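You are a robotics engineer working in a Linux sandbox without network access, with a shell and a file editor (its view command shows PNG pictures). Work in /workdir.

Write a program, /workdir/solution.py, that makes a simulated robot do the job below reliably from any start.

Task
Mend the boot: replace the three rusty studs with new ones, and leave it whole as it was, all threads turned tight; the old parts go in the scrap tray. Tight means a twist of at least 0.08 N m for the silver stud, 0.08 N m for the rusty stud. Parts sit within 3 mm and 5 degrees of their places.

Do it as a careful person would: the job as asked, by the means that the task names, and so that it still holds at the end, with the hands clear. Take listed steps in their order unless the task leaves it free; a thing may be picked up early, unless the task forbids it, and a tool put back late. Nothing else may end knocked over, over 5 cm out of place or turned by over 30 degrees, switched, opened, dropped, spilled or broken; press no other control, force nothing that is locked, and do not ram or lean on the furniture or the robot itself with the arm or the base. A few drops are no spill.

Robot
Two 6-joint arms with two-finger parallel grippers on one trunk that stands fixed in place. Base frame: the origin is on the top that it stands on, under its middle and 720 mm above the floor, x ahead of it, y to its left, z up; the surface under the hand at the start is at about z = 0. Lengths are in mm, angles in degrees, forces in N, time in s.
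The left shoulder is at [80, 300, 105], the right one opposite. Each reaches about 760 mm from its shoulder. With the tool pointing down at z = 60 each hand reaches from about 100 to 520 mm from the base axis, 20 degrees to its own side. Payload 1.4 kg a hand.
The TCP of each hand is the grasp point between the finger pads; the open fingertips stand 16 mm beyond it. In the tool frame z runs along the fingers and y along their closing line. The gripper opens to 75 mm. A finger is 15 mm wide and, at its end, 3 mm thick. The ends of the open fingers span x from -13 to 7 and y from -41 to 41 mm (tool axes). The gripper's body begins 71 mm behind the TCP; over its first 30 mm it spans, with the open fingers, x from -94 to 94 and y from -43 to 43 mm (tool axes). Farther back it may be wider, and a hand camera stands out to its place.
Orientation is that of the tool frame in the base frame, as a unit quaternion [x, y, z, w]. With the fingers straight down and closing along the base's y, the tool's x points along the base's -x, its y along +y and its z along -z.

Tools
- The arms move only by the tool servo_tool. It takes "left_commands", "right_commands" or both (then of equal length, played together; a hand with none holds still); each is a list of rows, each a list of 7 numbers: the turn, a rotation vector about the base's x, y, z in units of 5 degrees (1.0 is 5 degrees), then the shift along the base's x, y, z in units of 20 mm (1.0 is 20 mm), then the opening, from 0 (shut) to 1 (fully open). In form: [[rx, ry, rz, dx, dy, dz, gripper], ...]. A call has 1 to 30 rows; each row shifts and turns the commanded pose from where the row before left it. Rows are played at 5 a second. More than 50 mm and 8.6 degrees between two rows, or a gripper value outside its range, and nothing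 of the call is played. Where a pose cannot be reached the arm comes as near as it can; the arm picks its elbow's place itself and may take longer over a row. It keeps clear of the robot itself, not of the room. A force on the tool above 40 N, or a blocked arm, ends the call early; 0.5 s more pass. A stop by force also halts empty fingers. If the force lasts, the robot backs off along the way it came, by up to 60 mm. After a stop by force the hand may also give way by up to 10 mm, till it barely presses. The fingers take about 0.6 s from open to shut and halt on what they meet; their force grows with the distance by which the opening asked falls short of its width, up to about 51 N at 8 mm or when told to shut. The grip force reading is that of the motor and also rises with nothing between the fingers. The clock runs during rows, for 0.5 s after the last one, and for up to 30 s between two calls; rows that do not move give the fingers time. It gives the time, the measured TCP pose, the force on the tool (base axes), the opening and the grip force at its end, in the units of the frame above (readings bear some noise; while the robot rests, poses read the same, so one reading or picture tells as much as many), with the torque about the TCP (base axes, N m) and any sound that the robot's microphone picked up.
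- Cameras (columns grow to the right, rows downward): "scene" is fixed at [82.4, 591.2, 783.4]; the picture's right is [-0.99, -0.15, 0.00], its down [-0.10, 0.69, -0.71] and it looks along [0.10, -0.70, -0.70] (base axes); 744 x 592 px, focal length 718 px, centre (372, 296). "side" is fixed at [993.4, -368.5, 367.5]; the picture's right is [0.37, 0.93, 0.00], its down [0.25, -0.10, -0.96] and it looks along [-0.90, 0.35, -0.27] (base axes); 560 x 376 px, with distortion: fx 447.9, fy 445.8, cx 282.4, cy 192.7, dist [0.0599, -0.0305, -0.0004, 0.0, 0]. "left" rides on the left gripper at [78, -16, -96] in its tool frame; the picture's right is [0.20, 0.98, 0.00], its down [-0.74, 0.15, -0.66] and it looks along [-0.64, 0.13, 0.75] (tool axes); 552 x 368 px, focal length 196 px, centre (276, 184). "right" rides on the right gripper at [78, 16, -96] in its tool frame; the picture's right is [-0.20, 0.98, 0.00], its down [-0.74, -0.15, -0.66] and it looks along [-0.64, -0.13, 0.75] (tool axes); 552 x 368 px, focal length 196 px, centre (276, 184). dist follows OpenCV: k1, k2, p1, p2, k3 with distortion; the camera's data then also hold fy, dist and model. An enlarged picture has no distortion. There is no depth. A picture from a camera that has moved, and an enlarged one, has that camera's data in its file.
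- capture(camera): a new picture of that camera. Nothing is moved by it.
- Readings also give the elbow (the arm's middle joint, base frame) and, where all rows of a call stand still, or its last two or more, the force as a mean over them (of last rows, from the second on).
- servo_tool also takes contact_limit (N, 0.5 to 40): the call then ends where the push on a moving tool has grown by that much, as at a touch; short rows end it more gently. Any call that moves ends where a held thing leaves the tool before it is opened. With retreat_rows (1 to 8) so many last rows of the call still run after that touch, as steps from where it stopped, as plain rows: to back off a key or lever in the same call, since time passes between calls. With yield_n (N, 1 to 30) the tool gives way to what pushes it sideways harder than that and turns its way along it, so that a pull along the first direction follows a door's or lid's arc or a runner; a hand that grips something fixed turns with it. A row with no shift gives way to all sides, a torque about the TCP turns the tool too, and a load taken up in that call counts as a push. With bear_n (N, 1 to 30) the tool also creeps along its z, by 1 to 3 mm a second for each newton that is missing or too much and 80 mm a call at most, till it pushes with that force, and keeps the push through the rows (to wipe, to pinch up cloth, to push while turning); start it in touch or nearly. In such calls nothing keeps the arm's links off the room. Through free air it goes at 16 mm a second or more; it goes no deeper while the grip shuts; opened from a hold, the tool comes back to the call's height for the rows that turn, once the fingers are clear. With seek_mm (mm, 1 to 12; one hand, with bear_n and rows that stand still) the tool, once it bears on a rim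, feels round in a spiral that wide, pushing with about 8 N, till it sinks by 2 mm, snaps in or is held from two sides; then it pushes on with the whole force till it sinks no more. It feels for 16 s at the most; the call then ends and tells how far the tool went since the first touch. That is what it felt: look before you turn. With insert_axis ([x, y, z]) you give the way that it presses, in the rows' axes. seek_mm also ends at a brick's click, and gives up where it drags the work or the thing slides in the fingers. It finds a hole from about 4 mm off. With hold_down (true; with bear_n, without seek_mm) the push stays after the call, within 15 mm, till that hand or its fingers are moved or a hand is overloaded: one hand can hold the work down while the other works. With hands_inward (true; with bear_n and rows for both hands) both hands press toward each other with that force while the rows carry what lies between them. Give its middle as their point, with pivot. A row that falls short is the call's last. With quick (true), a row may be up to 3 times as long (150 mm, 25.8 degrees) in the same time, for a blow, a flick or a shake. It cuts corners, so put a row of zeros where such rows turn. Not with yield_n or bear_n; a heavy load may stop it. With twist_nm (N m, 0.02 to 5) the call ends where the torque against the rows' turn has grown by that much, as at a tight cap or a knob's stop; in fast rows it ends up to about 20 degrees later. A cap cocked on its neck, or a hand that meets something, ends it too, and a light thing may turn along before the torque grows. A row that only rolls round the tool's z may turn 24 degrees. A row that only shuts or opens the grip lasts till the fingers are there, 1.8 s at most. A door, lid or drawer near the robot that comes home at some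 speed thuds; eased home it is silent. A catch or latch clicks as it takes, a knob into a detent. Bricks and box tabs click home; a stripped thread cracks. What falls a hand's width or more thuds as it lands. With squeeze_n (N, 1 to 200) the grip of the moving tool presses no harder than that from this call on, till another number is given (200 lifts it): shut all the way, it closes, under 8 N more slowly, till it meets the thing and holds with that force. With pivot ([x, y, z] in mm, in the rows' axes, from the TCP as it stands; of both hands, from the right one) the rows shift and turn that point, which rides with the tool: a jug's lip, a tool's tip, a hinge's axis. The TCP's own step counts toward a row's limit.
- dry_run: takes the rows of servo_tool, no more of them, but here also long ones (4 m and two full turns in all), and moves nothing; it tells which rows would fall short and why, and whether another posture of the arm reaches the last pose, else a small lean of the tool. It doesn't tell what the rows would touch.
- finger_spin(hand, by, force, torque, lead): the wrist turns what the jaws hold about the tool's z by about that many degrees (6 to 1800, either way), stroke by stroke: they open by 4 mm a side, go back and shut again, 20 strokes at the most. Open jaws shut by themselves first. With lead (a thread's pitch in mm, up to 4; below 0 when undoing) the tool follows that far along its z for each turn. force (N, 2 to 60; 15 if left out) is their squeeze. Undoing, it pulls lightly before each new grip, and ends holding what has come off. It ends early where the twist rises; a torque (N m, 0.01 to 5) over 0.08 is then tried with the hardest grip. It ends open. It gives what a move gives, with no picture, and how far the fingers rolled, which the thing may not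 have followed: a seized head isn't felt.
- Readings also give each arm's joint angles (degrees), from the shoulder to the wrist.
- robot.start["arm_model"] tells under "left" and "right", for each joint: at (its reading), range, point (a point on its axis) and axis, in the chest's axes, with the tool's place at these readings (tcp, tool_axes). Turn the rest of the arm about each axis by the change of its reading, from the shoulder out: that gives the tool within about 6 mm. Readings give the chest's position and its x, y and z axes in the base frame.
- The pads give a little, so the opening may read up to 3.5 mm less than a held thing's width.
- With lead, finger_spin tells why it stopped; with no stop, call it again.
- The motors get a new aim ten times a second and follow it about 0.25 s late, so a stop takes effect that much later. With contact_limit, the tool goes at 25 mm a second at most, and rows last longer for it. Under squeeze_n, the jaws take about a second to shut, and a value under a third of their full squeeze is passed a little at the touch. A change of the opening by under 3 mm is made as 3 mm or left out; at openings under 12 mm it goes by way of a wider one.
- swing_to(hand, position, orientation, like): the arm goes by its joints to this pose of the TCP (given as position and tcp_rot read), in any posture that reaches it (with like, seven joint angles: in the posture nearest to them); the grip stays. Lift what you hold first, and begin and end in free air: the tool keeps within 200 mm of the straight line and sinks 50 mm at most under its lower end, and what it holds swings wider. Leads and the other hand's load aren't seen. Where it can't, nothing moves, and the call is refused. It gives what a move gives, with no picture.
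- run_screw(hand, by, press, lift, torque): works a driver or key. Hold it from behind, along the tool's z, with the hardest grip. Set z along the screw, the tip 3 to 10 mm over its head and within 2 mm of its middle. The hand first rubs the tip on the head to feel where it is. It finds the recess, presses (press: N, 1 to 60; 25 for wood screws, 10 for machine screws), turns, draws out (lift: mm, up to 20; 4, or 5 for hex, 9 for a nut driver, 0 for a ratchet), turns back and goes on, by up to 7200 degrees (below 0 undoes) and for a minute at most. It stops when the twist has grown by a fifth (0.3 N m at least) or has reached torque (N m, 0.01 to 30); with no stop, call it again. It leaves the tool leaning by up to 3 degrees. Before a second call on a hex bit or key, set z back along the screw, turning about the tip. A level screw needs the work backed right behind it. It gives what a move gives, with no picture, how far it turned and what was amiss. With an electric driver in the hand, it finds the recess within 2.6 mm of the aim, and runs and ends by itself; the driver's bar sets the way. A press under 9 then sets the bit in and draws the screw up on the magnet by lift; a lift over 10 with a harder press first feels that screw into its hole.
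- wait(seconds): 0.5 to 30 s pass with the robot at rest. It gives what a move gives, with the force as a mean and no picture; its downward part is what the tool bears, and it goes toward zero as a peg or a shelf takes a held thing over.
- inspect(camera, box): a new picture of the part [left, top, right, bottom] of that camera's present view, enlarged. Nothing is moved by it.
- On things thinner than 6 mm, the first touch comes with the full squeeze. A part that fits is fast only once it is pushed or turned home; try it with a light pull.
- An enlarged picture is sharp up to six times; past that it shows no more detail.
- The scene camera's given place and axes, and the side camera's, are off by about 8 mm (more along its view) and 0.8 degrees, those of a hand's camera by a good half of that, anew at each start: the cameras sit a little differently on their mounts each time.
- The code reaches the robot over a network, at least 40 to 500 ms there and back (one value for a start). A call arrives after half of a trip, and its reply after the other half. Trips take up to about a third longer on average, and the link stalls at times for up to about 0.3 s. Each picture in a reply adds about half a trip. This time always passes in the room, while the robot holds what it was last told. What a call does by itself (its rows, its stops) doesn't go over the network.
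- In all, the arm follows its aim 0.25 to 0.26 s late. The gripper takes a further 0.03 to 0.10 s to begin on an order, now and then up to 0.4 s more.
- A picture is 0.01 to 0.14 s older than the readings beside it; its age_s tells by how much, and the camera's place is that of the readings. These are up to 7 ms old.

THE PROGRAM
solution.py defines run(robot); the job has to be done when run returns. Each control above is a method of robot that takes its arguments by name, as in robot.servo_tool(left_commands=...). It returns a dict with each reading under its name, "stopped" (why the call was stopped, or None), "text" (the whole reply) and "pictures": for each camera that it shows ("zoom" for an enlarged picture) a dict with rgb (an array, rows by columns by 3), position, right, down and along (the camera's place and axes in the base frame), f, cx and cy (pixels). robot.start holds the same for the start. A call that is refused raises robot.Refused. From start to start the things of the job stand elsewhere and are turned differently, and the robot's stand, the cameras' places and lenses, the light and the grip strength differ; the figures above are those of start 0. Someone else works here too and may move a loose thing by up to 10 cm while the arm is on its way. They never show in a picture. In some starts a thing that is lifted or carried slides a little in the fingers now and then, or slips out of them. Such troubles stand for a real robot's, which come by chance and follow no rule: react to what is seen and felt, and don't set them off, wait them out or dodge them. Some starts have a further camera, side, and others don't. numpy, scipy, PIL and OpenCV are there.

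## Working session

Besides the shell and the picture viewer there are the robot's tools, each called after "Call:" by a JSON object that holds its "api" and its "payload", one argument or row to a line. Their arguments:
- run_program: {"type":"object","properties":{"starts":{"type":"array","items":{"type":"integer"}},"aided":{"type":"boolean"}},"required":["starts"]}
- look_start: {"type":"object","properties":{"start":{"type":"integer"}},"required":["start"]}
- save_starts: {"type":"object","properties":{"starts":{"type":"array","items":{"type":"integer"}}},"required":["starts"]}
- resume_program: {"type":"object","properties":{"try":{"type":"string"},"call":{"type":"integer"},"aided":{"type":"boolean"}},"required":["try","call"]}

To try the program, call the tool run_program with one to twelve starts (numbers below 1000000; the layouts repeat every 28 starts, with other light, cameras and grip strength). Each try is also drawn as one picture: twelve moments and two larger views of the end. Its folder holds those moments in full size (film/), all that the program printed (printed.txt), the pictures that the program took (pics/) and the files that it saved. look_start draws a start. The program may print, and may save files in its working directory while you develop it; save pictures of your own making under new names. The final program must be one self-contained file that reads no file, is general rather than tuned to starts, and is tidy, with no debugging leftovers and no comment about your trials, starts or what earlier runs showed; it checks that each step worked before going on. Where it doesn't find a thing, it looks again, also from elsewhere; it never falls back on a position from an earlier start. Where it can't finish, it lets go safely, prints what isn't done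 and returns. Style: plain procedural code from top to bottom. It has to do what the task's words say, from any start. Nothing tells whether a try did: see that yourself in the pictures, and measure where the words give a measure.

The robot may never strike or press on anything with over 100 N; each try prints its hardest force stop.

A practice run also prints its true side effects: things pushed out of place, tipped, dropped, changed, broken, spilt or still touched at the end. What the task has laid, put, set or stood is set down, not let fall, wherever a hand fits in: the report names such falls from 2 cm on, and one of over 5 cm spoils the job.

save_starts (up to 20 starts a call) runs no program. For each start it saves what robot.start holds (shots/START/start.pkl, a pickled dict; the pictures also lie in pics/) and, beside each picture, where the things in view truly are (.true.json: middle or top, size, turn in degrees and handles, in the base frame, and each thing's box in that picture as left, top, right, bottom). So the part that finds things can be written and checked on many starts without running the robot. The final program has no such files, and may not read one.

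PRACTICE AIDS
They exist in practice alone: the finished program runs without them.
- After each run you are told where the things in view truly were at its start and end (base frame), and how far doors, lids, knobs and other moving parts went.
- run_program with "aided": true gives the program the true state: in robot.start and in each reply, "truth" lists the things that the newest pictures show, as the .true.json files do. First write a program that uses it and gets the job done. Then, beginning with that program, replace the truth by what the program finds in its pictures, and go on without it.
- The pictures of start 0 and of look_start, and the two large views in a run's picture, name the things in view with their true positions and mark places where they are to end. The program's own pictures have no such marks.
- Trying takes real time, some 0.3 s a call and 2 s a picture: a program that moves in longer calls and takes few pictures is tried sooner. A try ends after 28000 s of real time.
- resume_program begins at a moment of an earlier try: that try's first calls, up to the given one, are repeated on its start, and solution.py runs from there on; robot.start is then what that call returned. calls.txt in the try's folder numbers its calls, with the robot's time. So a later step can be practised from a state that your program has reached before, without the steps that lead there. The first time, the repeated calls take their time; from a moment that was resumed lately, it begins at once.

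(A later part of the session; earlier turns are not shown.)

```bash
cd /workdir; cat src/b_edges.py src/c_models.py
```

```text
# ---------------------------------------------------------------- fitting models to pictures
# A model is a function of the eye's place that gives the visible edges, as rows of point and tangent.


def along_line(corners, step, closed=False, trim=0.0):
    """Evenly spaced edge rows along a polyline."""
    corners = np.asarray(corners, float)
    sides = np.diff(np.vstack([corners, corners[:1]]) if closed else corners, axis=0)
    lengths = np.linalg.norm(sides, axis=1)
    keep = lengths > 1e-6
    sides, lengths, corners = sides[keep], lengths[keep], corners[:len(keep)][keep]
    marks = np.r_[0, np.cumsum(lengths)]
    count = max(1, round((marks[-1] - 2 * trim) / step))
    s = trim + (np.arange(count) + 0.5) * (marks[-1] - 2 * trim) / count
    i = np.clip(np.searchsorted(marks, s) - 1, 0, len(lengths) - 1)
    tangents = sides[i] / lengths[i, None]
    return np.c_[corners[i] + tangents * (s - marks[i])[:, None], tangents]


def ring(centre, radius, count):
    a = np.arange(count) * 2 * np.pi / count
    outward = np.c_[np.cos(a), np.sin(a), np.zeros(count)]
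    return np.c_[centre + radius * outward, np.cross(UP, outward)]


def outline(profile, eye, step):
    """Silhouette of a convex turned body with the profile (radius, height)."""
    view = unit(eye - UP * profile[:, 1].mean())
    across = unit(np.cross(view, [0.013, 0.007, 1]))
    a = (np.arange(48)[:, None] + 0.5) * np.pi / 24
    normal = np.cos(a) * across + np.sin(a) * np.cross(view, across) + view * 0.8 * profile[:, 0].max() / np.linalg.norm(eye)
    radial = np.hypot(normal[:, :1], normal[:, 1:2]) + 1e-9
    k = np.argmax(radial * profile[:, 0] + normal[:, 2:] * profile[:, 1], axis=1)
    return along_line(np.c_[normal[:, :2] / radial * profile[k, :1], profile[k, 1]], step, True)


def unhidden(edges, eye, inside, depth=28.0):
    """The edges whose line of sight doesn't pass through the solid that inside tells."""
    rays = eye - edges[:, :3]
    rays /= np.linalg.norm(rays, axis=1)[:, None]
    samples = edges[:, None, :3] + np.geomspace(0.7, depth, 14)[:, None] * rays[:, None]
    return edges[~inside(samples).any(axis=1)]


def placed(edges, p, R):
    return np.c_[edges[:, :3] @ R.T + p, edges[:, 3:] @ R.T]


def project(picture, points):
    d = (np.asarray(points, float) - picture['eye']) @ picture['axes']
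    return picture['centre'] + picture['f'] * d[..., :2] / np.maximum(d[..., 2:], 1.0)


def on_level(picture, pixels, z):
    """Where the rays through these pixels meet the height z."""
    pixels = np.asarray(pixels, float)
    rays = np.concatenate([(pixels - picture['centre']) / picture['f'], np.ones(pixels.shape[:-1] + (1,))], -1) @ picture['axes'].T
    return picture['eye'] + rays * (z - picture['eye'][2]) / np.minimum(rays[..., 2:], -1e-3)


def in_view(picture, points, margin=3):
    """Which points show in the picture, clear of its border and of the hand."""
    height, width = picture['hidden'].shape
    u, v = np.moveaxis(project(picture, points), -1, 0)
    inside = (u > margin) & (u < width - margin) & (v > margin) & (v < height - margin)
    return inside & (picture['hidden'][np.clip(v, 0, height - 1).astype(int), np.clip(u, 0, width - 1).astype(int)] == 0)


def visible(picture, model, p, R):
    edges = placed(model((picture['eye'] - p) @ R), p, R)
    return edges[in_view(picture, edges[:, :3])]


def edge_normals(picture, edges):
    pixels = project(picture, edges[:, :3])
    tangents = project(picture, edges[:, :3] + 0.1 * edges[:, 3:]) - pixels
    tangents /= np.linalg.norm(tangents, axis=1)[:, None] + 1e-9
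    return pixels, np.c_[-tangents[:, 1], tangents[:, 0]]


def contrast(picture, pixels, normals, blur=0.9):
    """Contrast across edges with these normals at the pixels (edges by samples by 2)."""
    key = ('gradient', round(blur, 1))
    if key not in picture:
        smooth = cv2.GaussianBlur(np.sqrt(picture['rgb'].astype(np.float32) + 6) * 10, (0, 0), key[1])
        picture[key] = [cv2.Sobel(smooth, cv2.CV_32F, dx, 1 - dx, scale=0.125) for dx in (1, 0)]
    at = (pixels - 0.5).astype(np.float32)
    gx, gy = (cv2.remap(g, at, None, cv2.INTER_LINEAR) for g in picture[key])
    nx, ny = normals.astype(np.float32).T[:, :, None, None]
    across, along = gx * nx + gy * ny, gy * nx - gx * ny
    across, along = (np.sqrt(np.einsum('ijk,ijk->ij', g, g) / 3) for g in (across, along))
    return np.maximum(across - 0.7 * along, 0)


def match_edges(picture, edges, reach):
    """For each edge: its pixel, normal, distance to the best edge within reach and that edge's weight."""
    pixels, normals = edge_normals(picture, edges)
    s = np.arange(-reach, reach + 0.1, 0.5)
    g = contrast(picture, pixels[:, None] + s[:, None] * normals[:, None], normals)
    peak = np.zeros(g.shape, bool)
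    peak[:, 1:-1] = (g[:, 1:-1] >= g[:, :-2]) & (g[:, 1:-1] > g[:, 2:])
    merit = peak * g / (g + 2.5) * np.exp(-0.5 * (s / (0.7 * reach)) ** 2)
    k, i = np.clip(merit.argmax(axis=1), 1, len(s) - 2), np.arange(len(edges))
    a, b, c = g[i, k - 1], g[i, k], g[i, k + 1]
    distance = s[k] + 0.5 * np.clip((a - c) / (2 * (a - 2 * b + c) - 1e-6), -1, 1)
    return pixels, normals, distance, np.where(merit.max(axis=1) > 0, b ** 2 / (b ** 2 + 1), 0)


def fit(pictures, model, p, R, reaches, doubt=(30, 30, 30, 10, 10, 10), prior=None, axes=np.eye(3)):
    """Refines a model's pose. Returns it with the share of edges found and the information matrix."""
    p0, R0 = prior or (p, R)
    stiffness = np.asarray(doubt, float) ** -2
    for reach in reaches:
        rows = []
        for picture in pictures:
            edges = visible(picture, model, p, R)
            if len(edges) < 8:
                continue
            pixels, normals, distance, weight = match_edges(picture, edges, reach)
            depth = (edges[:, :3] - picture['eye']) @ picture['axes'][:, 2:]
            slope = np.c_[picture['f'] * normals, -(normals * (pixels - picture['centre'])).sum(axis=1)] @ picture['axes'].T / depth
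            rows.append(np.c_[slope @ axes, np.radians(np.cross(edges[:, :3] - p, slope)) @ axes, distance, weight])
        if not rows:
            return p, R, 0.0, np.zeros((6, 6))
        rows = np.vstack(rows)
        J, distance, weight = rows[:, :6], rows[:, 6], rows[:, 7]
        back = np.r_[(p0 - p) @ axes, rotvec(R0 @ R.T) @ axes]
        step, scale = np.zeros(6), max(0.6, 0.3 * reach)
        for _ in range(5):
            w = weight / (1 + ((distance - J @ step) / scale) ** 2) ** 2 / (2 * scale) ** 2
            information = J.T @ (J * w[:, None])
            step = np.linalg.solve(information + np.diag(stiffness), J.T @ (w * distance) + back * stiffness)
        p, R = p + axes @ step[:3], rot(axes @ step[3:]) @ R
    return p, R, float(np.mean(weight * np.exp(-0.5 * ((distance - J @ step) / 0.8) ** 2))), information


def grid(axes, spans, steps):
    ticks = [np.arange(-int(span / step), int(span / step) + 1) * step for span, step in zip(spans, steps)]
    return np.stack([t.ravel() for t in np.meshgrid(*ticks)], axis=1) @ np.asarray(axes)


def best_shift(picture, edges, shifts, blur):
    """The shift under which the edges meet most contrast, and its score."""
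    if len(edges) < 8:
        return np.zeros(3), 0.0
    normals, scores = edge_normals(picture, edges)[1], []
    for part in np.array_split(shifts, len(shifts) // 4000 + 1):
        points = edges[:, None, :3] + part
        g = contrast(picture, project(picture, points), normals, blur) * blur
        scores.append(np.where(in_view(picture, points), g / (g + 2.5), 0.1).mean(axis=0))
    scores = np.concatenate(scores)
    return shifts[scores.argmax()], float(scores.max())


def top_view(picture, middle, span, step):
    """The picture laid flat at the height of middle: the cells' places, their colours and whether they are seen."""
    x, y = np.meshgrid(*[np.arange(-span, span, step)] * 2)
    places = middle + np.dstack([x, y, 0 * x])
    rgb = cv2.GaussianBlur(picture['rgb'], (0, 0), max(0.3, 0.3 * step * picture['f'] / np.linalg.norm(picture['eye'] - middle)))
    return places, cv2.remap(rgb, (project(picture, places) - 0.5).astype(np.float32), None, cv2.INTER_LINEAR), in_view(picture, places)


def search(picture, model, middle, turns, span, step):
    """For each of the turns, the score and the place, level with middle, at which a model suits a picture best."""
    eye = picture['eye'] - middle
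    figures = []
    for R in turns:
        edges = placed(model(eye @ R), 0, R)
        edges = edges[np.abs(edges[:, 2]) * span < 4 * step * eye[2]]
        a, b = (eye[:2] + (ends - eye)[:, :2] * eye[2] / (eye[2] - ends[:, 2:]) for ends in (edges[:, :3], edges[:, :3] + 0.1 * edges[:, 3:]))
        figures.append((np.rint(a / step).astype(int), 2 * np.arctan2(*(b - a).T)))
    half = max(np.abs(cells).max() for cells, _ in figures)
    places, colours, seen = top_view(picture, middle, span + half * step, step)
    gx, gy = (cv2.Sobel(np.sqrt(colours.astype(np.float32) + 6) * 10, cv2.CV_32F, dx, 1 - dx, scale=0.125) for dx in (1, 0))
    field = np.dstack([(gx * gx - gy * gy).mean(axis=2), (2 * gx * gy).mean(axis=2)])
    size = np.linalg.norm(field, axis=2)
    sharp = cv2.morphologyEx(np.sqrt(size), cv2.MORPH_TOPHAT, np.ones((5, 5)))
    field = cv2.GaussianBlur(field * (seen * sharp / (sharp + 1.5) / (size + 1e-6))[..., None], (0, 0), 1.0)
    found = []
    for R, (cells, angles) in zip(turns, figures):
        kernel = np.zeros((2 * half + 1, 2 * half + 1, 2), np.float32)
        np.add.at(kernel, tuple(cells.T[::-1] + half), np.c_[np.cos(angles), -np.sin(angles)] / len(cells))
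        _, score, _, (x, y) = cv2.minMaxLoc(cv2.matchTemplate(field, kernel, cv2.TM_CCORR))
        found.append((score, places[y + half, x + half], R))
    return sorted(found, key=lambda pose: -pose[0])


def locate(picture, model, middle, turns, span, step, doubt, heights=(0,), count=4):
    """Searches a picture for a model and fits it. Returns its pose and the share of all its edges that are found."""
    best = middle, turns[0], 0.0
    for height in heights:
        for _, p, R in search(picture, model, middle + UP * height, turns, span, step)[:count]:
            p, R, quality, _ = fit([picture], model, p, R, [8, 6, 4, 3, 2, 2], doubt)
            quality *= np.sqrt(in_view(picture, placed(model((picture['eye'] - p) @ R), p, R)[:, :3]).mean())
            best = max(best, (p, R, quality), key=lambda pose: pose[2])
    return best

# ---------------------------------------------------------------- shapes
# Stud axes: the origin is in the hexagon's middle, z runs to the dome and x to a corner.

HEX_RADIUS, HEX_HALF, TIP = 17 / np.sqrt(3), 4.5, 10.5
DOME = np.array([[7.95, 4.5], [6.1, 11.0], [5.8, 11.9], [4.95, 12.75], [3.6, 13.45], [1.9, 13.9], [0.0, 14.05]])
CORNERS = [spin(a) @ [HEX_RADIUS, 0, -HEX_HALF] for a in range(0, 361, 60)]
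FLATS = np.array([spin(a)[:, 0] for a in (30, 90, 150)])
HEX_EDGES = np.vstack([along_line(ends, 1.5, trim=0.6) for a, b in zip(CORNERS, CORNERS[1:])
                       for ends in ([a, b], [a + 2 * HEX_HALF * UP, b + 2 * HEX_HALF * UP], [a, a + 2 * HEX_HALF * UP])])
PROFILE = np.vstack([[[2.5, -TIP], [8.5, -HEX_HALF], [8.5, HEX_HALF]], DOME])
BALL = np.array([unit(v) for v in grid(np.eye(3), [1] * 3, [1] * 3)])

# Boot axes: the origin is in the middle of the sole's face, x runs to the toe and z up.
SOLE_HEIGHT, BOSS_RADIUS, BOSS_HEIGHT, INSERT_RADIUS = 107.0, 10.75, 7.0, 4.5
LAST_HALF, LAST_HEIGHT = np.array([133, 56]), 20.0      # of the plate that the boot stands on
SEATS = np.array([[x, side * y, BOSS_HEIGHT] for x, y in ((-98.2, 21.4), (24.4, 29.85), (81.2, 25.9)) for side in (-1, 1)])
WORN = 3                # how many of the seats hold rusty studs
SOLE = np.array([[-131.9, 3.0], [-127.9, 19.5], [-117.6, 30.2], [-105, 33.6], [-93, 35.4], [-60, 34.5], [-30, 34.5], [-21, 35.2],
                 [0, 39.5], [25, 45.35], [59, 46.7], [81, 43.75], [100, 37.2], [111.5, 30.3], [127.3, 14.0], [131.9, 3.0]])
SOLE_RIM = np.c_[np.vstack([SOLE * [1, -1], SOLE[::-1]]), np.zeros(2 * len(SOLE))]
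STRIPE = [[-70.2, -4.75, 1.1], [103.8, -4.75, 1.1], [103.8, 4.75, 1.1], [-70.2, 4.75, 1.1]]
BOOT_EDGES = np.vstack([along_line(SOLE_RIM, 3, True), along_line(SOLE_RIM - 5.8 * UP, 3, True), along_line(STRIPE, 2.5, True)]
                       + [ring(seat - UP * drop, BOSS_RADIUS, 30) for seat in SEATS for drop in (0, BOSS_HEIGHT)])

# Board, tray and cup: the origin is in the middle of the top face or rim.
BOARD_HEIGHT, BOARD_HALF, RACK_HEIGHT, RACK_HALF, RACK_MIDDLE = 8.0, np.array([100, 110]), 10.0, np.array([75, 16]), np.array([0, -72])
TRAY_DEPTH, TRAY_HALF = 18.0, np.array([75, 55])
CUP_HEIGHT, CUP_RADIUS = 95.0, 38.0


def extent(axis, direction):
    """How far a stud with this axis reaches from its middle in a direction."""
    along = np.clip(axis @ direction, -1, 1)
    return (PROFILE @ [np.sqrt(1 - along ** 2), along]).max()


def in_stud(points):
    radius, z = np.hypot(points[..., 0], points[..., 1]), points[..., 2]
    hexagon = (np.abs(points @ FLATS.T).max(axis=-1) < 8.42) & (np.abs(z) < HEX_HALF - 0.08)
    dome = (z > 0) & (radius < np.interp(z, DOME[:, 1], DOME[:, 0]) - 0.25)
    return hexagon | dome | ((z > 0.1 - TIP) & (z < 0) & (radius < 2.3))


def stud_model(eye):
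    shank = np.array([[2.5, -HEX_HALF], [2.5, -TIP]])
    return unhidden(np.vstack([HEX_EDGES, outline(DOME, eye, 1.5), outline(shank, eye, 1.2)]), eye, in_stud)


def boot_model(eye):
    """The sole with its bosses, the brass inserts of empty seats and the domes of the studs that are known to sit tight."""
    seated = SEATS[[state in ('rusty', 'silver', 'unknown') for state in STATE['seats']]]

    def inside(points):
        solid = (points[..., 2] < -0.05) & (np.abs(points[..., 1]) < np.interp(points[..., 0], *SOLE.T, left=-1, right=-1) - 0.1)
        for seat, state in zip(SEATS, STATE['seats']):
            top = -0.05 if state == 'empty' else 15
            solid |= (np.hypot(points[..., 0] - seat[0], points[..., 1] - seat[1]) < BOSS_RADIUS - 0.15 - 0.25 * np.maximum(points[..., 2] - seat[2], 0)) & (points[..., 2] < seat[2] + top)
        return solid

    domes = [placed(outline(DOME, eye - seat, 1.5), seat, np.eye(3)) for seat in seated + HEX_HALF * UP]
    inserts = [ring(seat, INSERT_RADIUS, 16) for seat, state in zip(SEATS, STATE['seats']) if state == 'empty']
    return unhidden(np.vstack([BOOT_EDGES] + domes + inserts), eye, inside, 40)


def box_edges(eye, middle, half, top, bottom, trim=2.0):
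    """The top edges of an upright box, and its bottom edges on the sides that face the eye."""
    corners = middle + half * np.array([[-1, -1], [1, -1], [1, 1], [-1, 1], [-1, -1]])
    upper = np.vstack([along_line(np.c_[[a, b], [top, top]], 3, trim=trim) for a, b in zip(corners, corners[1:])])
    facing = (np.cross(upper[:, 3:], UP) * (eye - upper[:, :3])).sum(axis=1) > 0.15 * abs(eye[2])
    return np.vstack([upper, placed(upper[facing], UP * (bottom - top), np.eye(3))])


def board_model(eye):
    holes = [ring(np.r_[RACK_MIDDLE + [x, 0], RACK_HEIGHT], 3, 12) for x in (-50, 0, 50)]
    return np.vstack([box_edges(eye, 0, BOARD_HALF, 0, -BOARD_HEIGHT), box_edges(eye, RACK_MIDDLE, RACK_HALF, RACK_HEIGHT, 0)] + holes)


def tray_model(eye):
    return box_edges(eye, 0, TRAY_HALF, 0, -TRAY_DEPTH - 4, 14)


def cup_model(eye):
    return np.vstack([ring(np.zeros(3), CUP_RADIUS - wall, 60) for wall in (0, 3)])


def finger_edges(width):
    lines = np.array([[[6, 3.0, 15], [6, 7.7, -11]], [[6, 7.7, -11], [6, 12.2, -22]], [[6, 0.5, 16], [6, 2.6, 16]],
                      [[5, 0, 16], [-5, 0, 16]], [[-7, 0, 14.9], [-30.6, 0.8, -12]]]) + [0, width / 2, 0]
    return np.vstack([along_line(ends * [1, side, 1], 1.0) for ends in lines for side in (-1, 1)])


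def hand_solids(width):
    """Convex parts that cover the fingers and the gripper's front, in tool axes."""
    tip = [(6.5, 16.5, 3.3), (-7, 16.5, 3.3), (6.5, -11, 8.2), (-31, -11, 8.2)]
    root = [(6.5, -11, 8.2), (-31, -11, 8.2), (8, -70, 36), (-56, -40, 20), (-95, -60, 25)]
    fingers = [np.array([[x, side * (width / 2 + y), z] for x, z, thick in part for y in (0, thick)])
               for part in (tip, root) for side in (-1, 1)]
    return fingers + [np.array([[x, y, z] for x in (-95, 9) for y in (-50, 50) for z in (-66, -100)])]
```

```bash
cd /workdir; cat src/d_sight.py src/e_ways.py
```

```text
# ---------------------------------------------------------------- the hand cameras


def tints(rgb):
    """How much redder than green, and how much greener than blue, colours are."""
    red, green, blue = np.moveaxis(np.log(np.asarray(rgb, np.float32) + 8), -1, 0)
    return red - green, green - blue


def shoot(camera, box=None):
    """A whole or enlarged picture, freed of the colour cast that the camera showed at the start."""
    if box is None:
        data = call('capture', camera=camera)['pictures'][camera]
    else:
        data = call('inspect', camera=camera, box=[int(round(side)) for side in box])['pictures']['zoom']
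    red, yellow = np.clip(np.median(tints(STATE['robot'].start['pictures'][camera]['rgb']), axis=(1, 2)), -0.15, 0.15)
    return dict(rgb=np.clip(data['rgb'] * np.exp([-red, 0, yellow]) + 0.5, 0, 255).astype(np.uint8),
                f=data['f'], centre=np.array([data['cx'], data['cy']]), eye=np.array(data['position']),
                axes=np.column_stack([data['right'], data['down'], data['along']]), hidden=np.zeros(data['rgb'].shape[:2], np.uint8))


def zoom_box(hand, point, zoom):
    """The part of a hand's view that shows a point (tool axes) enlarged."""
    camera = ARM[hand]['camera']
    half = camera['size'] / 2 / zoom
    middle = np.clip(project(camera, point), half, camera['size'] - half)
    return np.r_[middle - half, middle + half]


def calibrate_camera(hand):
    """Finds the hand camera's true place on the gripper from the open fingers. Tells whether they showed clearly."""
    p, R = read_pose(hand)
    whole = STATE['robot'].start['pictures'][hand]
    camera = ARM[hand]['camera'] = dict(f=whole['f'], centre=np.array([whole['cx'], whole['cy']]), size=np.array(whole['rgb'].shape[1::-1]))
    edges = finger_edges(reading(hand, 'grip_width'))
    picture = shoot(hand, np.r_[camera['centre'] - [90, 79], camera['centre'] + [94, 44]])
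    step = max(0.5, 156 / picture['f'])
    shifts = grid(picture['axes'].T, [17, 17, 28], [step, step, 2.5])
    shift, _ = best_shift(picture, placed(edges[::2], p, R), shifts, 1.2)
    p, R, quality, _ = fit([picture], lambda eye: edges, p + shift, R, [5, 3, 2, 2], (12, 12, 12, 0.4, 0.4, 0.4), (p, R))
    camera.update(eye=(picture['eye'] - p) @ R, axes=R.T @ picture['axes'])
    return quality > 0.65


def put_camera(hand, picture):
    """Sets a hand's picture at the place where that hand is believed to be."""
    p, R = tool(hand)
    camera = ARM[hand]['camera']
    picture.update(eye=p + R @ camera['eye'], axes=R @ camera['axes'])
    return p, R


def hiding(picture, solids):
    """The picture with convex solids masked."""
    mask = np.zeros_like(picture['hidden'])
    for solid in solids:
        if ((solid - picture['eye']) @ picture['axes'][:, 2]).min() > 5:
            cv2.fillConvexPoly(mask, cv2.convexHull(np.round(project(picture, solid)).astype(np.int32)), 1)
    return dict(picture, hidden=picture['hidden'] | cv2.dilate(mask, np.ones((3, 3))))


def look(hand, at=None, zoom=3.0):
    """A picture from a hand, whole or enlarged about the point at, with the hand itself masked."""
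    p, R = tool(hand)
    picture = shoot(hand, None if at is None else zoom_box(hand, (at - p) @ R, zoom))
    put_camera(hand, picture)
    solids = hand_solids(reading(hand, 'grip_width'))
    if at is None and hand == 'right' and STATE['held']:
        solids.append(STATE['held'][0] + 17 * BALL)
    return hiding(picture, [solid @ R.T + p for solid in solids])


def is_rust(rgb):
    red, yellow = tints(rgb)
    return (red > 0.37) & (yellow > 0.2)


def is_green(rgb):
    red, yellow = tints(rgb)
    return (red < -0.18) & (yellow > 0.1)


def is_tan(rgb):
    """The colour of wood and of brass."""
    red, yellow = tints(rgb)
    return (red > 0.1) & (red < 0.4) & (yellow > 0.18)


def share_of(picture, colour, p, radius):
    """How much of what a picture shows round a point has a colour."""
    points = p + grid(picture['axes'].T[:2], [radius, radius], [radius / 4] * 2)
    pixels = project(picture, points[in_view(picture, points)]).astype(int)
    return colour(picture['rgb'][pixels[:, 1], pixels[:, 0]]).sum() / max(1, len(pixels))


def patches(picture, colour, spread):
    found = cv2.morphologyEx(colour(cv2.blur(picture['rgb'], (3, 3))).astype(np.uint8), cv2.MORPH_OPEN, np.ones((3, 3)))
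    return cv2.dilate(found, np.ones((2 * spread + 1, 2 * spread + 1)))


def only_near(picture, colour):
    """The picture with everything masked that isn't near this colour."""
    return dict(picture, hidden=picture['hidden'] | (1 - patches(picture, colour, 9))) if colour else picture


# ---------------------------------------------------------------- keeping track of things and of the arms' errors

BOOT = dict(name='boot', model=boot_model, height=SOLE_HEIGHT, colour=None, slots=np.arange(24, 27))
BOARD = dict(name='board', model=board_model, height=BOARD_HEIGHT, colour=is_tan, turns=range(-32, 33, 4))
TRAY = dict(name='scrap tray', model=tray_model, height=BOARD_HEIGHT + 4 + TRAY_DEPTH, colour=is_green, turns=range(-88, 89, 4))
FIRST_SPREAD = np.diag(np.r_[([1.5] * 6 + [5] * 3 + [1] * 3) * 2, 25, 25, 2] ** 2)
LOOSELY = (15, 15, 15, 3, 3, 5)     # how far a fit may take the boot from its believed pose


def learn(hand, p, R, information):
    """Shares the difference between the boot's believed and seen pose between it and the arm's errors (a Kalman step)."""
    arm, q = ARM[hand], joints(hand)
    moved = np.abs(q - arm['sighted at']).max()
    strayed = max(0.0, np.linalg.norm((p - BOOT['p'])[:2]) - 12)
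    own, spread = np.r_[arm['slots'], BOOT['slots']], STATE['spread']
    spread[own, own] += np.r_[[0] * 6, [0.5 + 0.01 * moved] * 3, [0.25 + 0.005 * moved] * 3, [0.5 + strayed] * 2, 0.25 + strayed / 3] ** 2
    lever = np.eye(6)
    lever[:3, 3:] = np.radians(np.cross(np.eye(3), BOOT['p'] - tool(hand, q)[0])).T
    H = np.zeros((6, len(spread)))
    H[:, own] = np.c_[-lever @ np.c_[forward(hand, q)[2], np.eye(6)], np.eye(6)[:, [0, 1, 5]]]
    spread = STATE['spread'] = np.linalg.inv(np.linalg.inv(spread) + H.T @ information @ H)
    step = spread @ H.T @ information @ np.r_[p - BOOT['p'], rotvec(R @ BOOT['R'].T)]
    arm['sighted at'] = q
    for other in ARM.values():
        offsets, shift, twist = np.split(step[other['slots']], [6, 9])
        other.update(offsets=other['offsets'] + offsets, shift=other['shift'] + shift, twist=rot(twist) @ other['twist'])
    x, y, yaw = step[BOOT['slots']]
    BOOT.update(p=BOOT['p'] + [x, y, 0], R=spin(yaw) @ BOOT['R'])


def refind(picture):
    """Fits the boot to a picture, searching ever more widely round its believed pose."""
    p, R = BOOT['p'], BOOT['R']
    edges = visible(picture, boot_model, p, R)
    if len(edges) < 50:
        return p, R, 0.0, None
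    fits = [fit([picture], boot_model, p, R, [8, 6, 4, 3, 2, 2], LOOSELY)]
    if fits[-1][2] < 0.6:
        shift, _ = best_shift(picture, edges[::3], grid(np.eye(3), [24, 24, 18], [2, 2, 3]), 2.5)
        fits.append(fit([picture], boot_model, p + shift, R, [12, 10, 8, 6, 4, 3, 2, 2], LOOSELY))
    if fits[-1][2] < 0.6:
        turns = [spin(yaw) @ R for yaw in range(-44, 45, 4)]
        p, R, _ = locate(picture, boot_model, p, turns, 130, 2.5, (20, 20, 10, 2, 2, 10), (-14, 0, 14), 2)
        if len(visible(picture, boot_model, p, R)) > 0.6 * len(edges):
            fits.append(fit([picture], boot_model, p, R, [4, 3, 2, 2], LOOSELY))
    return max(fits, key=lambda result: result[2])


def sight(hand, picture, close_up=None):
    """Corrects the believed poses of a hand and of the boot by a picture, and perhaps an enlarged one. Tells whether the boot is in it."""
    p, R, quality, information = refind(picture)
    if quality < 0.48 or R[2, 2] < 0.99:
        return False
    if close_up:
        p, R, _, information = fit([picture, close_up], boot_model, p, R, [8, 5, 3, 2, 2], LOOSELY)
    for _ in range(2):
        p_old, R_old = tool(hand)
        learn(hand, p, R, information)
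        p_new, R_new = put_camera(hand, picture)
        p, R = p_new + R_new @ R_old.T @ (p - p_old), R_new @ R_old.T @ R
        if np.linalg.norm(p_new - p_old) < 2:
            break
    return True


def spot(thing, picture):
    """Sets the board's or the tray's pose from a picture, if enough of it shows there."""
    picture = only_near(picture, thing['colour'])
    if thing is BOARD:
        picture['hidden'] |= patches(picture, is_green, 4)
    turns = [spin(yaw) @ thing['R'] for yaw in thing['turns']]
    p, R, quality = locate(picture, thing['model'], thing['p'], turns, 140, 2.5, (20, 20, 4, 1.5, 1.5, 10), (-8, 0, 8), 2)
    if quality < (0.36 if np.linalg.norm(p - thing['p']) < 25 else 0.5):
        return False
    p = on_level(picture, project(picture, p), thing['height'] + np.clip(p[2] - thing['height'], -8, 6))
    thing.update(p=np.r_[p[:2], thing['height']], R=spin(heading(R[:, 0])))
    return True


def spot_cup(picture):
    """Notes a cup that a picture shows within the right arm's reach."""
    middle = np.r_[picture['eye'][:2], CUP_HEIGHT]
    p, _, quality = locate(picture, cup_model, middle, [np.eye(3)], 330, 2.5, (20, 20, 6, 2, 2, 1), (-8, 0, 8))
    if quality > 0.6:
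        STATE['cups'] = [cup for cup in STATE['cups'] if np.linalg.norm(cup - p) > 2 * CUP_RADIUS] + [p]


# ---------------------------------------------------------------- choosing poses and ways

CLEAR_HEIGHT = 155.0        # above the boot's studs and whatever stands round the work
POSTS = [(0, 0, 32, 2000), (60, 300, 60, 170), (60, -300, 60, 170)]     # the mast and the arms' feet: x, y, radius, height
PLATE_HALF = np.array([40, 105])                                        # of the plate under an arm's foot
BARE_RADIUS, CLUTTER_HEIGHT = 240.0, 50.0                               # farther from the right foot, low things may lie about
PARKED = {'left': (35, 230), 'right': (-10, 200)}                       # bearing and distance from the arm's foot


@functools.cache
def hand_points(width):
    """Points on the outside of a gripper, its camera and its wrist, in tool axes."""
    half, lines = width / 2, []
    for side in (-1, 1):
        for y in side * np.array([[half] * 4, [half + 3, half + 8, half + 20, 43]]):
            lines.append(np.c_[[6, 6, 6, -6, -31, -56, -94], y[[2, 1, 0, 0, 1, 2, 3]], [-40, -11, 16, 16, -11, -40, -68]])
    lines += [[[x0, -y, z], [x1, -y, z], [x1, y, z], [x0, y, z], [x0, -y, z]]
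              for x0, x1, y, z in ((-94, 8, 43, -68), (-94, 8, 43, -100), (65, 100, 34, -95), (65, 100, 34, -125))]
    corners = [np.array(line, float) for line in lines]
    return np.vstack(corners + [along_line(line, 6)[:, :3] for line in corners] + [ring([-44, 0, z], 36, 12)[:, :3] for z in (-130, -170, -210)])


def outside_box(points, thing, middle, half):
    """Level distance of points from a rectangle in a thing's axes; below zero inside."""
    return (np.abs(((points - thing['p']) @ thing['R'])[..., :2] - middle) - half).max(axis=-1)


def outside_sole(points):
    x, y, _ = np.moveaxis((points - BOOT['p']) @ BOOT['R'], -1, 0)
    return np.maximum(np.abs(y) - np.interp(x, *SOLE.T), np.abs(x) - SOLE[-1, 0])


def seat(k, height=0.0):
    return BOOT['p'] + BOOT['R'] @ SEATS[k] + UP * height


def ground(p):
    """Height of what a stud at p lies on."""
    if p[2] > SOLE_HEIGHT / 2:
        on_boss = min(np.linalg.norm((p - seat(k))[:2]) for k in range(len(SEATS))) < BOSS_RADIUS
        return SOLE_HEIGHT + BOSS_HEIGHT * on_boss
    if outside_box(p, TRAY, 0, TRAY_HALF) < 0:
        return TRAY['p'][2] - TRAY_DEPTH
    if outside_box(p, BOARD, RACK_MIDDLE, RACK_HALF) < 0:
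        return BOARD_HEIGHT + RACK_HEIGHT
    return BOARD_HEIGHT if outside_box(p, BOARD, 0, BOARD_HALF) < 0 else 0.0


def room(p, R, width, floor, spare=None, studs=()):
    """The least gap between a hand at this pose and what stands round it, each gap weighed by how well it is known."""
    points, tips = p + hand_points(width) @ R.T, p + 16 * R[:, 2]
    z = points[:, 2] - 0.03 * np.maximum(np.linalg.norm(points - tips, axis=1) - 25, 0)

    def off(x, y):
        return np.hypot(points[:, 0] - x, points[:, 1] - y)

    tall = [(off(x, y) - radius, height) for x, y, radius, height in POSTS]
    tall += [(off(x, y) - CUP_RADIUS - 3, CUP_HEIGHT + 3) for x, y, _ in STATE['cups']]
    seats = [(off(*seat(k)[:2]) - 10, seat(k, 0 if state == 'empty' else 19)[2]) for k, state in enumerate(STATE['seats']) if k != spare]
    if floor >= SOLE_HEIGHT:
        close, low = seats, [(outside_sole(points), SOLE_HEIGHT)]
    else:
        tall += seats + [(outside_sole(points) - 8, SOLE_HEIGHT), (outside_box(points, BOOT, 0, LAST_HALF), LAST_HEIGHT)]
        board = outside_box(points, BOARD, 0, BOARD_HALF)
        close = [(np.max([BARE_RADIUS - off(*POSTS[-1][:2]), 20 - board, 65 - off(*tips[:2])], axis=0) * 3, CLUTTER_HEIGHT)]
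        low = [(-np.inf, 0.0), (board, BOARD_HEIGHT), (outside_box(points, BOARD, RACK_MIDDLE, RACK_HALF), BOARD_HEIGHT + RACK_HEIGHT),
               (np.abs(outside_box(points, TRAY, 0, TRAY_HALF - 2)) - 3, TRAY['p'][2]),
               ((np.abs(points[:, :2] - POSTS[-1][:2]) - PLATE_HALF).max(axis=1), 6.0)]
    low += [(off(x, y) - 12, height + 9) for x, y, height in studs]
    return min([np.maximum(beside, 2 * (z - top)).min() / 2.5 for beside, top in tall]
               + [np.maximum(beside, z - top).min() for beside, top in close]
               + [np.maximum(2 * beside, 2 * (z - top) if top > floor + 1 else 10 * (z - top + 1.5)).min() for beside, top in low])


def choose(hand, options, floor, spare=None, studs=(), rise=0.0):
    """The best of the options (cost, p, R, opening) by the room round the hand and its joints' leeway: p, R, opening and merit."""
    best, best_merit = None, -np.inf
    for cost, p, R, width in sorted(options, key=lambda option: option[0]):
        if 10 - cost <= best_merit:
            break
        gap = min(10.0, room(p, R, width, floor, spare, studs))
        if gap > 0 and gap - cost > best_merit:
            gap = min([gap] + [1.5 * leeway(hand, solve(hand, p + UP * height, R)) + 0.5 for height in {0, rise}])
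            if gap > 0 and gap - cost > best_merit:
                best, best_merit = (p, R, width, gap - cost), gap - cost
    return best


def lowest(hand, q):
    p, R = tool(hand, q)
    return p[2] + (np.array([[6, 0, 25], [-6, 0, 25], [-94, 43, -68], [-94, -43, -68], [100, 32, -95], [100, -32, -95]]) @ R[2]).min()


def raised(hand, q):
    """Joint angles that lift the hand clear of everything."""
    p, R = tool(hand, q)
    return q if lowest(hand, q) > CLEAR_HEIGHT else leaning(hand, p + UP * (CLEAR_HEIGHT - lowest(hand, q)), R)


def travel(hand, p, R):
    """Goes up, over everything and down again to a pose, after parking the other hand."""
    other = 'left' if hand == 'right' else 'right'
    if not ARM[other]['parked']:
        park(other)
    go_over(hand, p, R)


def go_over(hand, p, R):
    ARM[hand]['parked'] = False
    goal = leaning(hand, p, R)
    rise, above = raised(hand, joints(hand)), raised(hand, goal)
    over = between(hand, rise, above)
    for q in over:
        q[2] += max(0, CLEAR_HEIGHT - lowest(hand, q)) / min(-2.0, forward(hand, q)[2][2, 2])
    follow(hand, line(hand, *tool(hand, rise), rate=12) + over + line(hand, *tool(hand, goal), rate=12, start=above), rate=12)
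    if np.linalg.norm(tool(hand)[0] - tool(hand, goal)[0]) > 25:
        raise Trouble(f'the {hand} hand fell short of its place')


def aloft(hand, yaw, distance):
    """A pose high above the table at this bearing and distance from an arm's foot."""
    return np.r_[ARM[hand]['model']['point'][0][:2], CLEAR_HEIGHT + 26] + spin(yaw) @ [distance, 0, 0], facing(yaw)


def park(hand):
    go_over(hand, *aloft(hand, *PARKED[hand]))
    ARM[hand]['parked'] = True
```

```bash
cd /workdir; cat src/f_finding.py src/g_turning.py
```

```text
# ---------------------------------------------------------------- finding things

VIEWS = [(0, 140), (-45, 170), (45, 170), (25, 290), (-20, 290), (-55, 290), (60, 290), (75, 220), (45, 380), (70, 400), (0, 390), (-90, 140)]
LYING = [spin(yaw) @ rot([0, tilt, 0]) @ spin(roll)
         for tilt, roll in ((90, 0), (90, 30), (110, 0), (70, 0), (70, 30), (42, 0)) for yaw in range(0, 360, 10)]
ON_END = [spin(yaw) @ rot([0, 152, 0]) @ spin(roll) for roll in (0, 30) for yaw in range(0, 360, 15)] + [spin(yaw) for yaw in range(0, 60, 10)]
LYING_HEIGHT = 9.0      # of a lying stud's middle


def find(thing):
    """Looks for the boot, board or tray from one place after another, and with the scene camera."""
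    for view in [None] + VIEWS[::-1] if thing is BOOT else VIEWS[:3] + [None] + VIEWS[3:]:
        if view:
            travel('right', *aloft('right', *view))
        picture = only_near(look('right') if view else shoot('scene'), thing['colour'])
        p, R, quality = locate(picture, thing['model'], np.array([300, -100, thing['height']]), [spin(yaw) for yaw in range(0, 360, 4)],
                               520, 2.5, (20, 20, 8, 2, 2, 10), (-14, 0, 14) if view else (0,), 6)
        if quality > 0.5:
            thing.update(p=np.r_[p[:2], thing['height']], R=spin(heading(R[:, 0])))
            for slot in thing.get('slots', []):
                STATE['spread'][slot] = STATE['spread'][:, slot] = FIRST_SPREAD[slot]
            return
    raise Trouble(f"the {thing['name']} is not to be seen")


def hover(hand, p, short=20):
    """Brings a hand high above a place."""
    yaw = bearing(hand, p)
    travel(hand, np.r_[p[:2], CLEAR_HEIGHT + 26] - spin(yaw) @ [short, 0, 0], facing(yaw))


def view_boot(hand, k):
    """Sights the boot from high above a seat. Returns the picture."""
    for _ in range(4):
        hover(hand, seat(k))
        picture = look(hand)
        if not sight(hand, picture):
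            park(hand)
            find(BOOT)
        elif np.linalg.norm((seat(k) - tool(hand)[0])[:2]) < 60:
            return picture
    raise Trouble('the boot is not where it was seen')


def sight_boot(hand, close_up=None):
    """Sights the boot from close by, where it has to be about as believed."""
    before = tool(hand)[0] - BOOT['p']
    if not sight(hand, look(hand), close_up) or np.linalg.norm(tool(hand)[0] - BOOT['p'] - before) > 20:
        raise Trouble('the boot is not where it was seen')


def survey():
    """A picture from the right hand, high up, by which the board, the tray and any cup are kept track of."""
    picture = look('right')
    if in_view(picture, BOOT['p'] + SEATS @ BOOT['R'].T).sum() > 3:
        sight('right', picture)
    spot(BOARD, picture)
    spot(TRAY, picture)
    spot_cup(picture)
    return picture


def disc(radius, inner=0.0):
    distance = np.hypot(*np.mgrid[-int(radius):int(radius) + 1, -int(radius):int(radius) + 1])
    kernel = ((distance <= radius) & (distance >= inner)).astype(np.float32)
    return kernel / kernel.sum()


def stud_spots(picture, height, rusty):
    """Places at this height that may hold a stud: small patches with edges all ways and of its colour. The likeliest come first."""
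    places, colours, seen = top_view(picture, np.r_[picture['eye'][:2], height], 420, 1.5)
    light = np.log(colours.astype(np.float32) + 8)
    odd = ((light - np.log(cv2.medianBlur(colours, 31).astype(np.float32) + 8)) ** 2).sum(axis=2)
    odd /= odd + 0.04
    gx, gy = (cv2.Sobel(light.mean(axis=2), cv2.CV_32F, dx, 1 - dx, scale=0.125) for dx in (1, 0))
    gx, gy = np.array([gx, gy]) / np.sqrt(gx * gx + gy * gy + 0.001)

    def mean(values, *radii):
        return cv2.filter2D((values * seen).astype(np.float32), -1, disc(*radii))

    xx, xy, yy = mean(gx * gx, 8), mean(gx * gy, 8), mean(gy * gy, 8)
    score = xx + yy - np.hypot(xx - yy, 2 * xy) - 0.7 * mean(gx * gx + gy * gy, 19, 11) + 0.3 * (mean(odd, 8) - mean(odd, 19, 11))
    score = (score + 0.3) * mean(is_rust(colours), 4) if rusty else score * mean(np.exp(-light.var(axis=2) / 0.0075), 4.5)
    on_sole = outside_sole(picture['eye'] + (places - picture['eye']) * (picture['eye'][2] - SOLE_HEIGHT - 9) / (picture['eye'][2] - height))
    score *= (np.linalg.norm(places - picture['eye'], axis=2) < 460) & (on_sole < 0 if height > SOLE_HEIGHT else on_sole > 8)
    for k, state in enumerate(STATE['seats']):
        score *= (state == 'empty') | (np.linalg.norm(places - seat(k, 5), axis=2) > 19)
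    if rusty:
        score *= outside_box(places, TRAY, 0, TRAY_HALF) > 0
    peaks = (score == cv2.dilate(score, np.ones((13, 13)))) & (score > 0.2)
    return list(places[peaks][np.argsort(-score[peaks])])


def lying_stud(p, R=None, span=14, drift=np.zeros(3)):
    """What an enlarged picture shows near p, where things seem shifted by drift: a stud's pose, the fit's quality,
    its seeming height over its ground and its kind."""
    picture = look('right', p, np.clip(np.linalg.norm(p - tool('right')[0]) / 40 + 2.5, 3, 6))
    picture = hiding(picture, [seat(k, 8) + 13 * BALL for k, state in enumerate(STATE['seats']) if state != 'empty'])
    middle, best = np.r_[p[:2], ground(p - drift) + LYING_HEIGHT + drift[2]], dict(p=p, quality=0.0, rusty=None)
    for turns, height in ([] if R is None else [([R], 0)]) + [(LYING, 0), (ON_END, 3), (LYING, -8), (LYING, 8)]:
        if best['quality'] < 0.48 and (height == 0 or best['quality'] > 0.22):
            p, R, quality = locate(picture, stud_model, middle, turns, span, 0.5, (10, 10, 5, 15, 15, 15), (height,), 8)
            high = p[2] - extent(R[:, 2], -UP) - ground(p - drift)
            quality -= 0.01 * max(0.0, abs(high - drift[2]) - 7)
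            if quality > best['quality']:
                best = dict(p=p, R=R, quality=quality, high=high, rusty=share_of(picture, is_rust, p, 5) > 0.3)
    return best


def find_loose(rusty, count):
    """One of so many loose studs of a kind, looked for from place to place; one that gave trouble is taken last."""
    def troubles(stud):
        return sum(np.linalg.norm(stud['p'] - p) < 20 for p in STATE['tried'])

    found = []
    for place in VIEWS:
        travel('right', *aloft('right', *place))
        picture = survey()
        for p in stud_spots(picture, 13, rusty)[:8] + stud_spots(picture, SOLE_HEIGHT + LYING_HEIGHT, rusty)[:2]:
            if all(np.linalg.norm(p - other['p']) > 20 for other in found):
                stud = lying_stud(p)
                if stud['rusty'] == rusty and stud['quality'] > 0.38:
                    if not troubles(stud):
                        return stud
                    found.append(stud)
        if len(found) >= count:
            break
    if not found:
        raise Trouble(f"no loose {'rusty' if rusty else 'new'} stud is to be seen")
    return min(found, key=troubles)


def seated_stud(hand, k, out):
    """The stud on a seat, from an enlarged picture: how far it stands out (as given, unless it shows clearly) and the yaw
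    at which jaws meet its flats. None if the seat's brass lies bare."""
    picture = look(hand, seat(k, 8), 4)
    fits = [fit([picture], stud_model, seat(k, HEX_HALF + height), spin(yaw), [8, 5, 3, 2, 2], (0.4, 0.4, 4, 0.5, 0.5, 15))
            for height in (0, 2.6, 5.2) for yaw in range(0, 60, 15)]
    p, R, quality, _ = max(fits, key=lambda result: result[2])
    if quality > 0.33 or share_of(picture, is_tan, seat(k), 4) < 0.15:
        return dict(out=p[2] - seat(k, HEX_HALF)[2] if quality > 0.33 else out, flats=heading(R[:, 0]) + 30)


def holding():
    """Tells whether the right hand, which does all the carrying, has a stud."""
    if reading('right', 'grip_width') < 10:
        STATE['held'] = None
    return STATE['held'] is not None


def held_pose():
    """Where the stud in the right hand is believed to be."""
    if not holding():
        raise Trouble('the stud slipped out of the fingers')
    p, R = tool('right')
    return p + R @ STATE['held'][0], R @ STATE['held'][1]


def centred(middle, axes):
    """A stud's middle (tool axes), moved to where the jaws put it."""
    across = np.array([0.0, 1.0, 0.0])
    return np.array([middle[0], (extent(axes[:, 2], -across) - extent(axes[:, 2], across)) / 2, middle[2]])


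def note_held(p, R, rusty):
    p_tool, R_tool = tool('right')
    STATE['held'], STATE['held rusty'] = (centred((p - p_tool) @ R_tool, R_tool.T @ R), R_tool.T @ R), rusty


def measure_held():
    """Finds how the stud sits in the fingers. If it showed clearly, returns the picture with the stud masked."""
    picture = look('right', held_pose()[0], 4)
    (p_tool, axes), (middle, turn) = tool('right'), STATE['held']
    shifts, best = grid(axes.T[::2], [6, 6], [0.75, 0.75]), (0.0, None)
    for tilt, swing in [(0, 0), (15, 0), (-15, 0), (0, 20), (0, -20), (30, 0), (-30, 0), (0, 45), (0, -45), (50, 0), (-50, 0)]:
        for roll in (0, 20, 40) if best[0] < 0.52 else ():
            R = axes @ rot([0, tilt, swing]) @ turn @ spin(roll)
            p = p_tool + axes @ centred(middle, axes.T @ R)
            for shift in (0, best_shift(picture, visible(picture, stud_model, p, R)[::2], shifts, 2.0)[0]):
                p_fit, R_fit, quality, _ = fit([picture], stud_model, p + shift, R, [8, 5, 3, 2, 2], (4, 0.3, 4, 10, 10, 10), axes=axes)
                quality -= 0.006 * np.linalg.norm(p_fit - p)
                best = max(best, (quality, ((p_fit - p_tool) @ axes, axes.T @ R_fit)), key=lambda result: result[0])
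    if best[0] > 0.36:
        STATE['held'] = best[1]
        p, R = held_pose()
        rings = np.array([ring(UP * z, radius + 0.8, 12)[:, :3] for radius, z in np.r_[PROFILE[:1], [[2.5, 0]], PROFILE[1:] + [1.3, 0]]])
        return hiding(picture, [p + part.reshape(-1, 3) @ R.T for part in (rings[:2], rings[2:])])


# ---------------------------------------------------------------- turning a stud on its seat

OPEN = 31.0                         # the opening that clears a stud
ON_HEX = np.array([0, 0, 13.0])     # where the hexagon's middle is between the fingers
THREAD = 5.5                        # turns, and mm, from tight to free


def on_stud(k, yaw, lean, out):
    """The tool pose that has a seat's stud between the fingers."""
    R = facing(yaw, lean)
    return seat(k, HEX_HALF + lean / 12 + out) - R @ ON_HEX, R


def plan_strokes(hand, k):
    """The lean and the least and greatest yaw of the best stroke that a hand can make at a seat, with its merit."""
    yaws = bearing(hand, seat(k)) + np.arange(-120, 121, 10)
    best = dict(merit=-np.inf)
    for lean in (0, 6, 12, 20, 28):
        first = None
        for yaw in yaws:
            p, R = on_stud(k, yaw, lean, 0)
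            fine = room(p, R, OPEN, SOLE_HEIGHT, k) > 2 and all(leeway(hand, solve(hand, p + UP * z, R)) > 2.4 for z in (0, 10))
            first = None if not fine else yaw if first is None else first
            merit = -np.inf if first is None else min(180, (yaw - first + 1) // 60 * 60) + 0.01 * (yaw - first) - 3 * lean
            if merit > best['merit'] and yaw - first > 65:
                best = dict(hand=hand, k=k, lean=lean, least=first, greatest=yaw, merit=merit)
    return best


def begin_strokes(k):
    """Brings the better hand down round a seat's stud. Returns the plan of its strokes, or None if no stud is there."""
    hand = max(ARM, key=lambda hand: plan_strokes(hand, k)['merit'] + (40 if hand == 'right' else 0))
    view_boot(hand, k)
    plan = plan_strokes(hand, k)
    if 'lean' not in plan:
        raise Trouble('a seat is out of reach')
    open_to(hand, OPEN)
    plan['yaw'] = (plan['least'] + plan['greatest']) / 2
    move(hand, *on_stud(k, plan['yaw'], plan['lean'], 29), rate=12)
    sight_boot(hand)
    stud = seated_stud(hand, k, THREAD / 2 if STATE['seats'][k] == 'loose' else 0.0)
    STATE['seats'][k] = 'loose' if stud else 'empty'
    if stud:
        plan.update(stud)
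        move(hand, *on_stud(k, plan['yaw'], plan['lean'], 0.5 * plan['out']), speed=12)
        return plan


def roll(plan, yaw, rate, bias=0.0, **options):
    """Turns the hand about the stud to this yaw. Tells whether a twist stopped it."""
    hand, path = plan['hand'], [joints(plan['hand'])]
    for between_yaw in np.linspace(plan['yaw'], yaw, int(abs(yaw - plan['yaw']) / rate) + 2)[1:]:
        path.append(leaning(hand, *on_stud(plan['k'], between_yaw, plan['lean'], 0.5 * np.clip(plan['out'], 0, THREAD) + bias), path[-1]))
    stopped = follow(hand, path[1:], rate=rate, free=ARM[hand]['opening'] > 0, **options)
    plan['yaw'] += wrap(heading(tool(hand)[1][:, 1]) - 90 - (middle := (plan['yaw'] + yaw) / 2)) + middle - plan['yaw']
    return stopped


def take_hold(plan, way, squeeze):
    """Lets go, goes back as far as it can for a stroke this way round (1 undoes) and grips the flats. Returns the width."""
    hand = plan['hand']
    end = plan['least'] if way > 0 else plan['greatest']
    yaw = end + way * ((way * (plan['flats'] - end) + 3) % 60 - 3)
    open_to(hand, OPEN)
    roll(plan, yaw, 20)
    sight_boot(hand)
    p, R = on_stud(plan['k'], yaw, plan['lean'], 0.5 * np.clip(plan['out'], 0, THREAD))
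    settle(hand, p + R @ ON_HEX, R, ON_HEX, 1.3, 2)
    width = shut(hand, squeeze)
    if width < 14:
        raise Trouble('the fingers missed the stud')
    return width


def stroke(plan, way, squeeze, rate, bias, **options):
    """Grips the stud and turns it as far as the hand goes. Tells whether a twist stopped it."""
    width = take_hold(plan, way, squeeze)
    start = plan['yaw']
    stopped = roll(plan, plan['greatest'] if way > 0 else plan['least'], rate, bias, **options)
    plan['out'] += (plan['yaw'] - start) / 360
    plan['flats'] = plan['yaw'] + (30 if min(width, reading(plan['hand'], 'grip_width')) > 17.6 else 0)
    return stopped


def step_back(plan):
    """Lets go of a seat's stud and lifts the fingers clear of it."""
    open_to(plan['hand'], OPEN)
    move(plan['hand'], *on_stud(plan['k'], plan['yaw'], plan['lean'], 25), speed=12)


def comes_out(k):
    """Pulls lightly on the stud that the right hand grips, and lifts it off its seat if it is free."""
    p, R = tool('right')
    move('right', p + 6 * UP, R, free=False)
    if tool('right')[0][2] - p[2] < 3.3 or reading('right', 'grip_width') < 15:
        move('right', p, R, free=False)
        return False
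    note_held(seat(k, HEX_HALF + THREAD) + tool('right')[0] - p, spin(heading(R[:, 1])), True)
    STATE['seats'][k] = 'empty'
    return True


def unscrew(k):
    """Undoes a seat's stud. The right hand ends holding it; the left one leaves it standing in its hole."""
    plan = begin_strokes(k)
    while plan:
        stroke(plan, 1, 35, 12 if plan['out'] > 0.4 else 7, 0.5)
        if plan['hand'] == 'left' and plan['out'] > THREAD + 1.3:
            return step_back(plan)
        if plan['hand'] == 'right' and plan['out'] > THREAD - 1 and comes_out(k):
            return
        if plan['out'] > THREAD + 2.5:
            raise Trouble('a stud did not come off')


def holds_twist(plan):
    """Turns the stud on in small steps until it forces the jaws apart, which takes about 0.25 N m. Tells whether it did."""
    hand = plan['hand']
    narrowest = take_hold(plan, -1, 19)
    start = plan['yaw']
    for turn in range(3, 31, 3):
        roll(plan, start - turn, 3, -0.5)
        narrowest = min(narrowest, reading(hand, 'grip_width'))
        if narrowest < 16.9 and reading(hand, 'grip_width') > narrowest + 0.35:
            return True
    plan['flats'] = plan['yaw']
    return False


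def screw_in(k):
    """Turns the stud that stands on a seat home and tight."""
    plan = begin_strokes(k)
    if not plan:
        raise Trouble('the new stud is not on its seat')
    while True:
        if plan['out'] > 1.5:
            stroke(plan, -1, 20, 12, -1.5)
        elif (stroke(plan, -1, 20, 7, -1.5, twist_nm=0.12) or plan['out'] < -1) and holds_twist(plan):
            break
        plan['strokes'] = plan.get('strokes', 0) + 1
        if plan['out'] < -3 or plan['strokes'] > 70:
            raise Trouble('a stud turns without getting tight')
    step_back(plan)
    sight_boot(plan['hand'])
    stud = seated_stud(plan['hand'], k, 0.0)
    if not stud or stud['out'] > 1.2:
        raise Trouble('a stud is not home')
    STATE['seats'][k] = 'silver'
```

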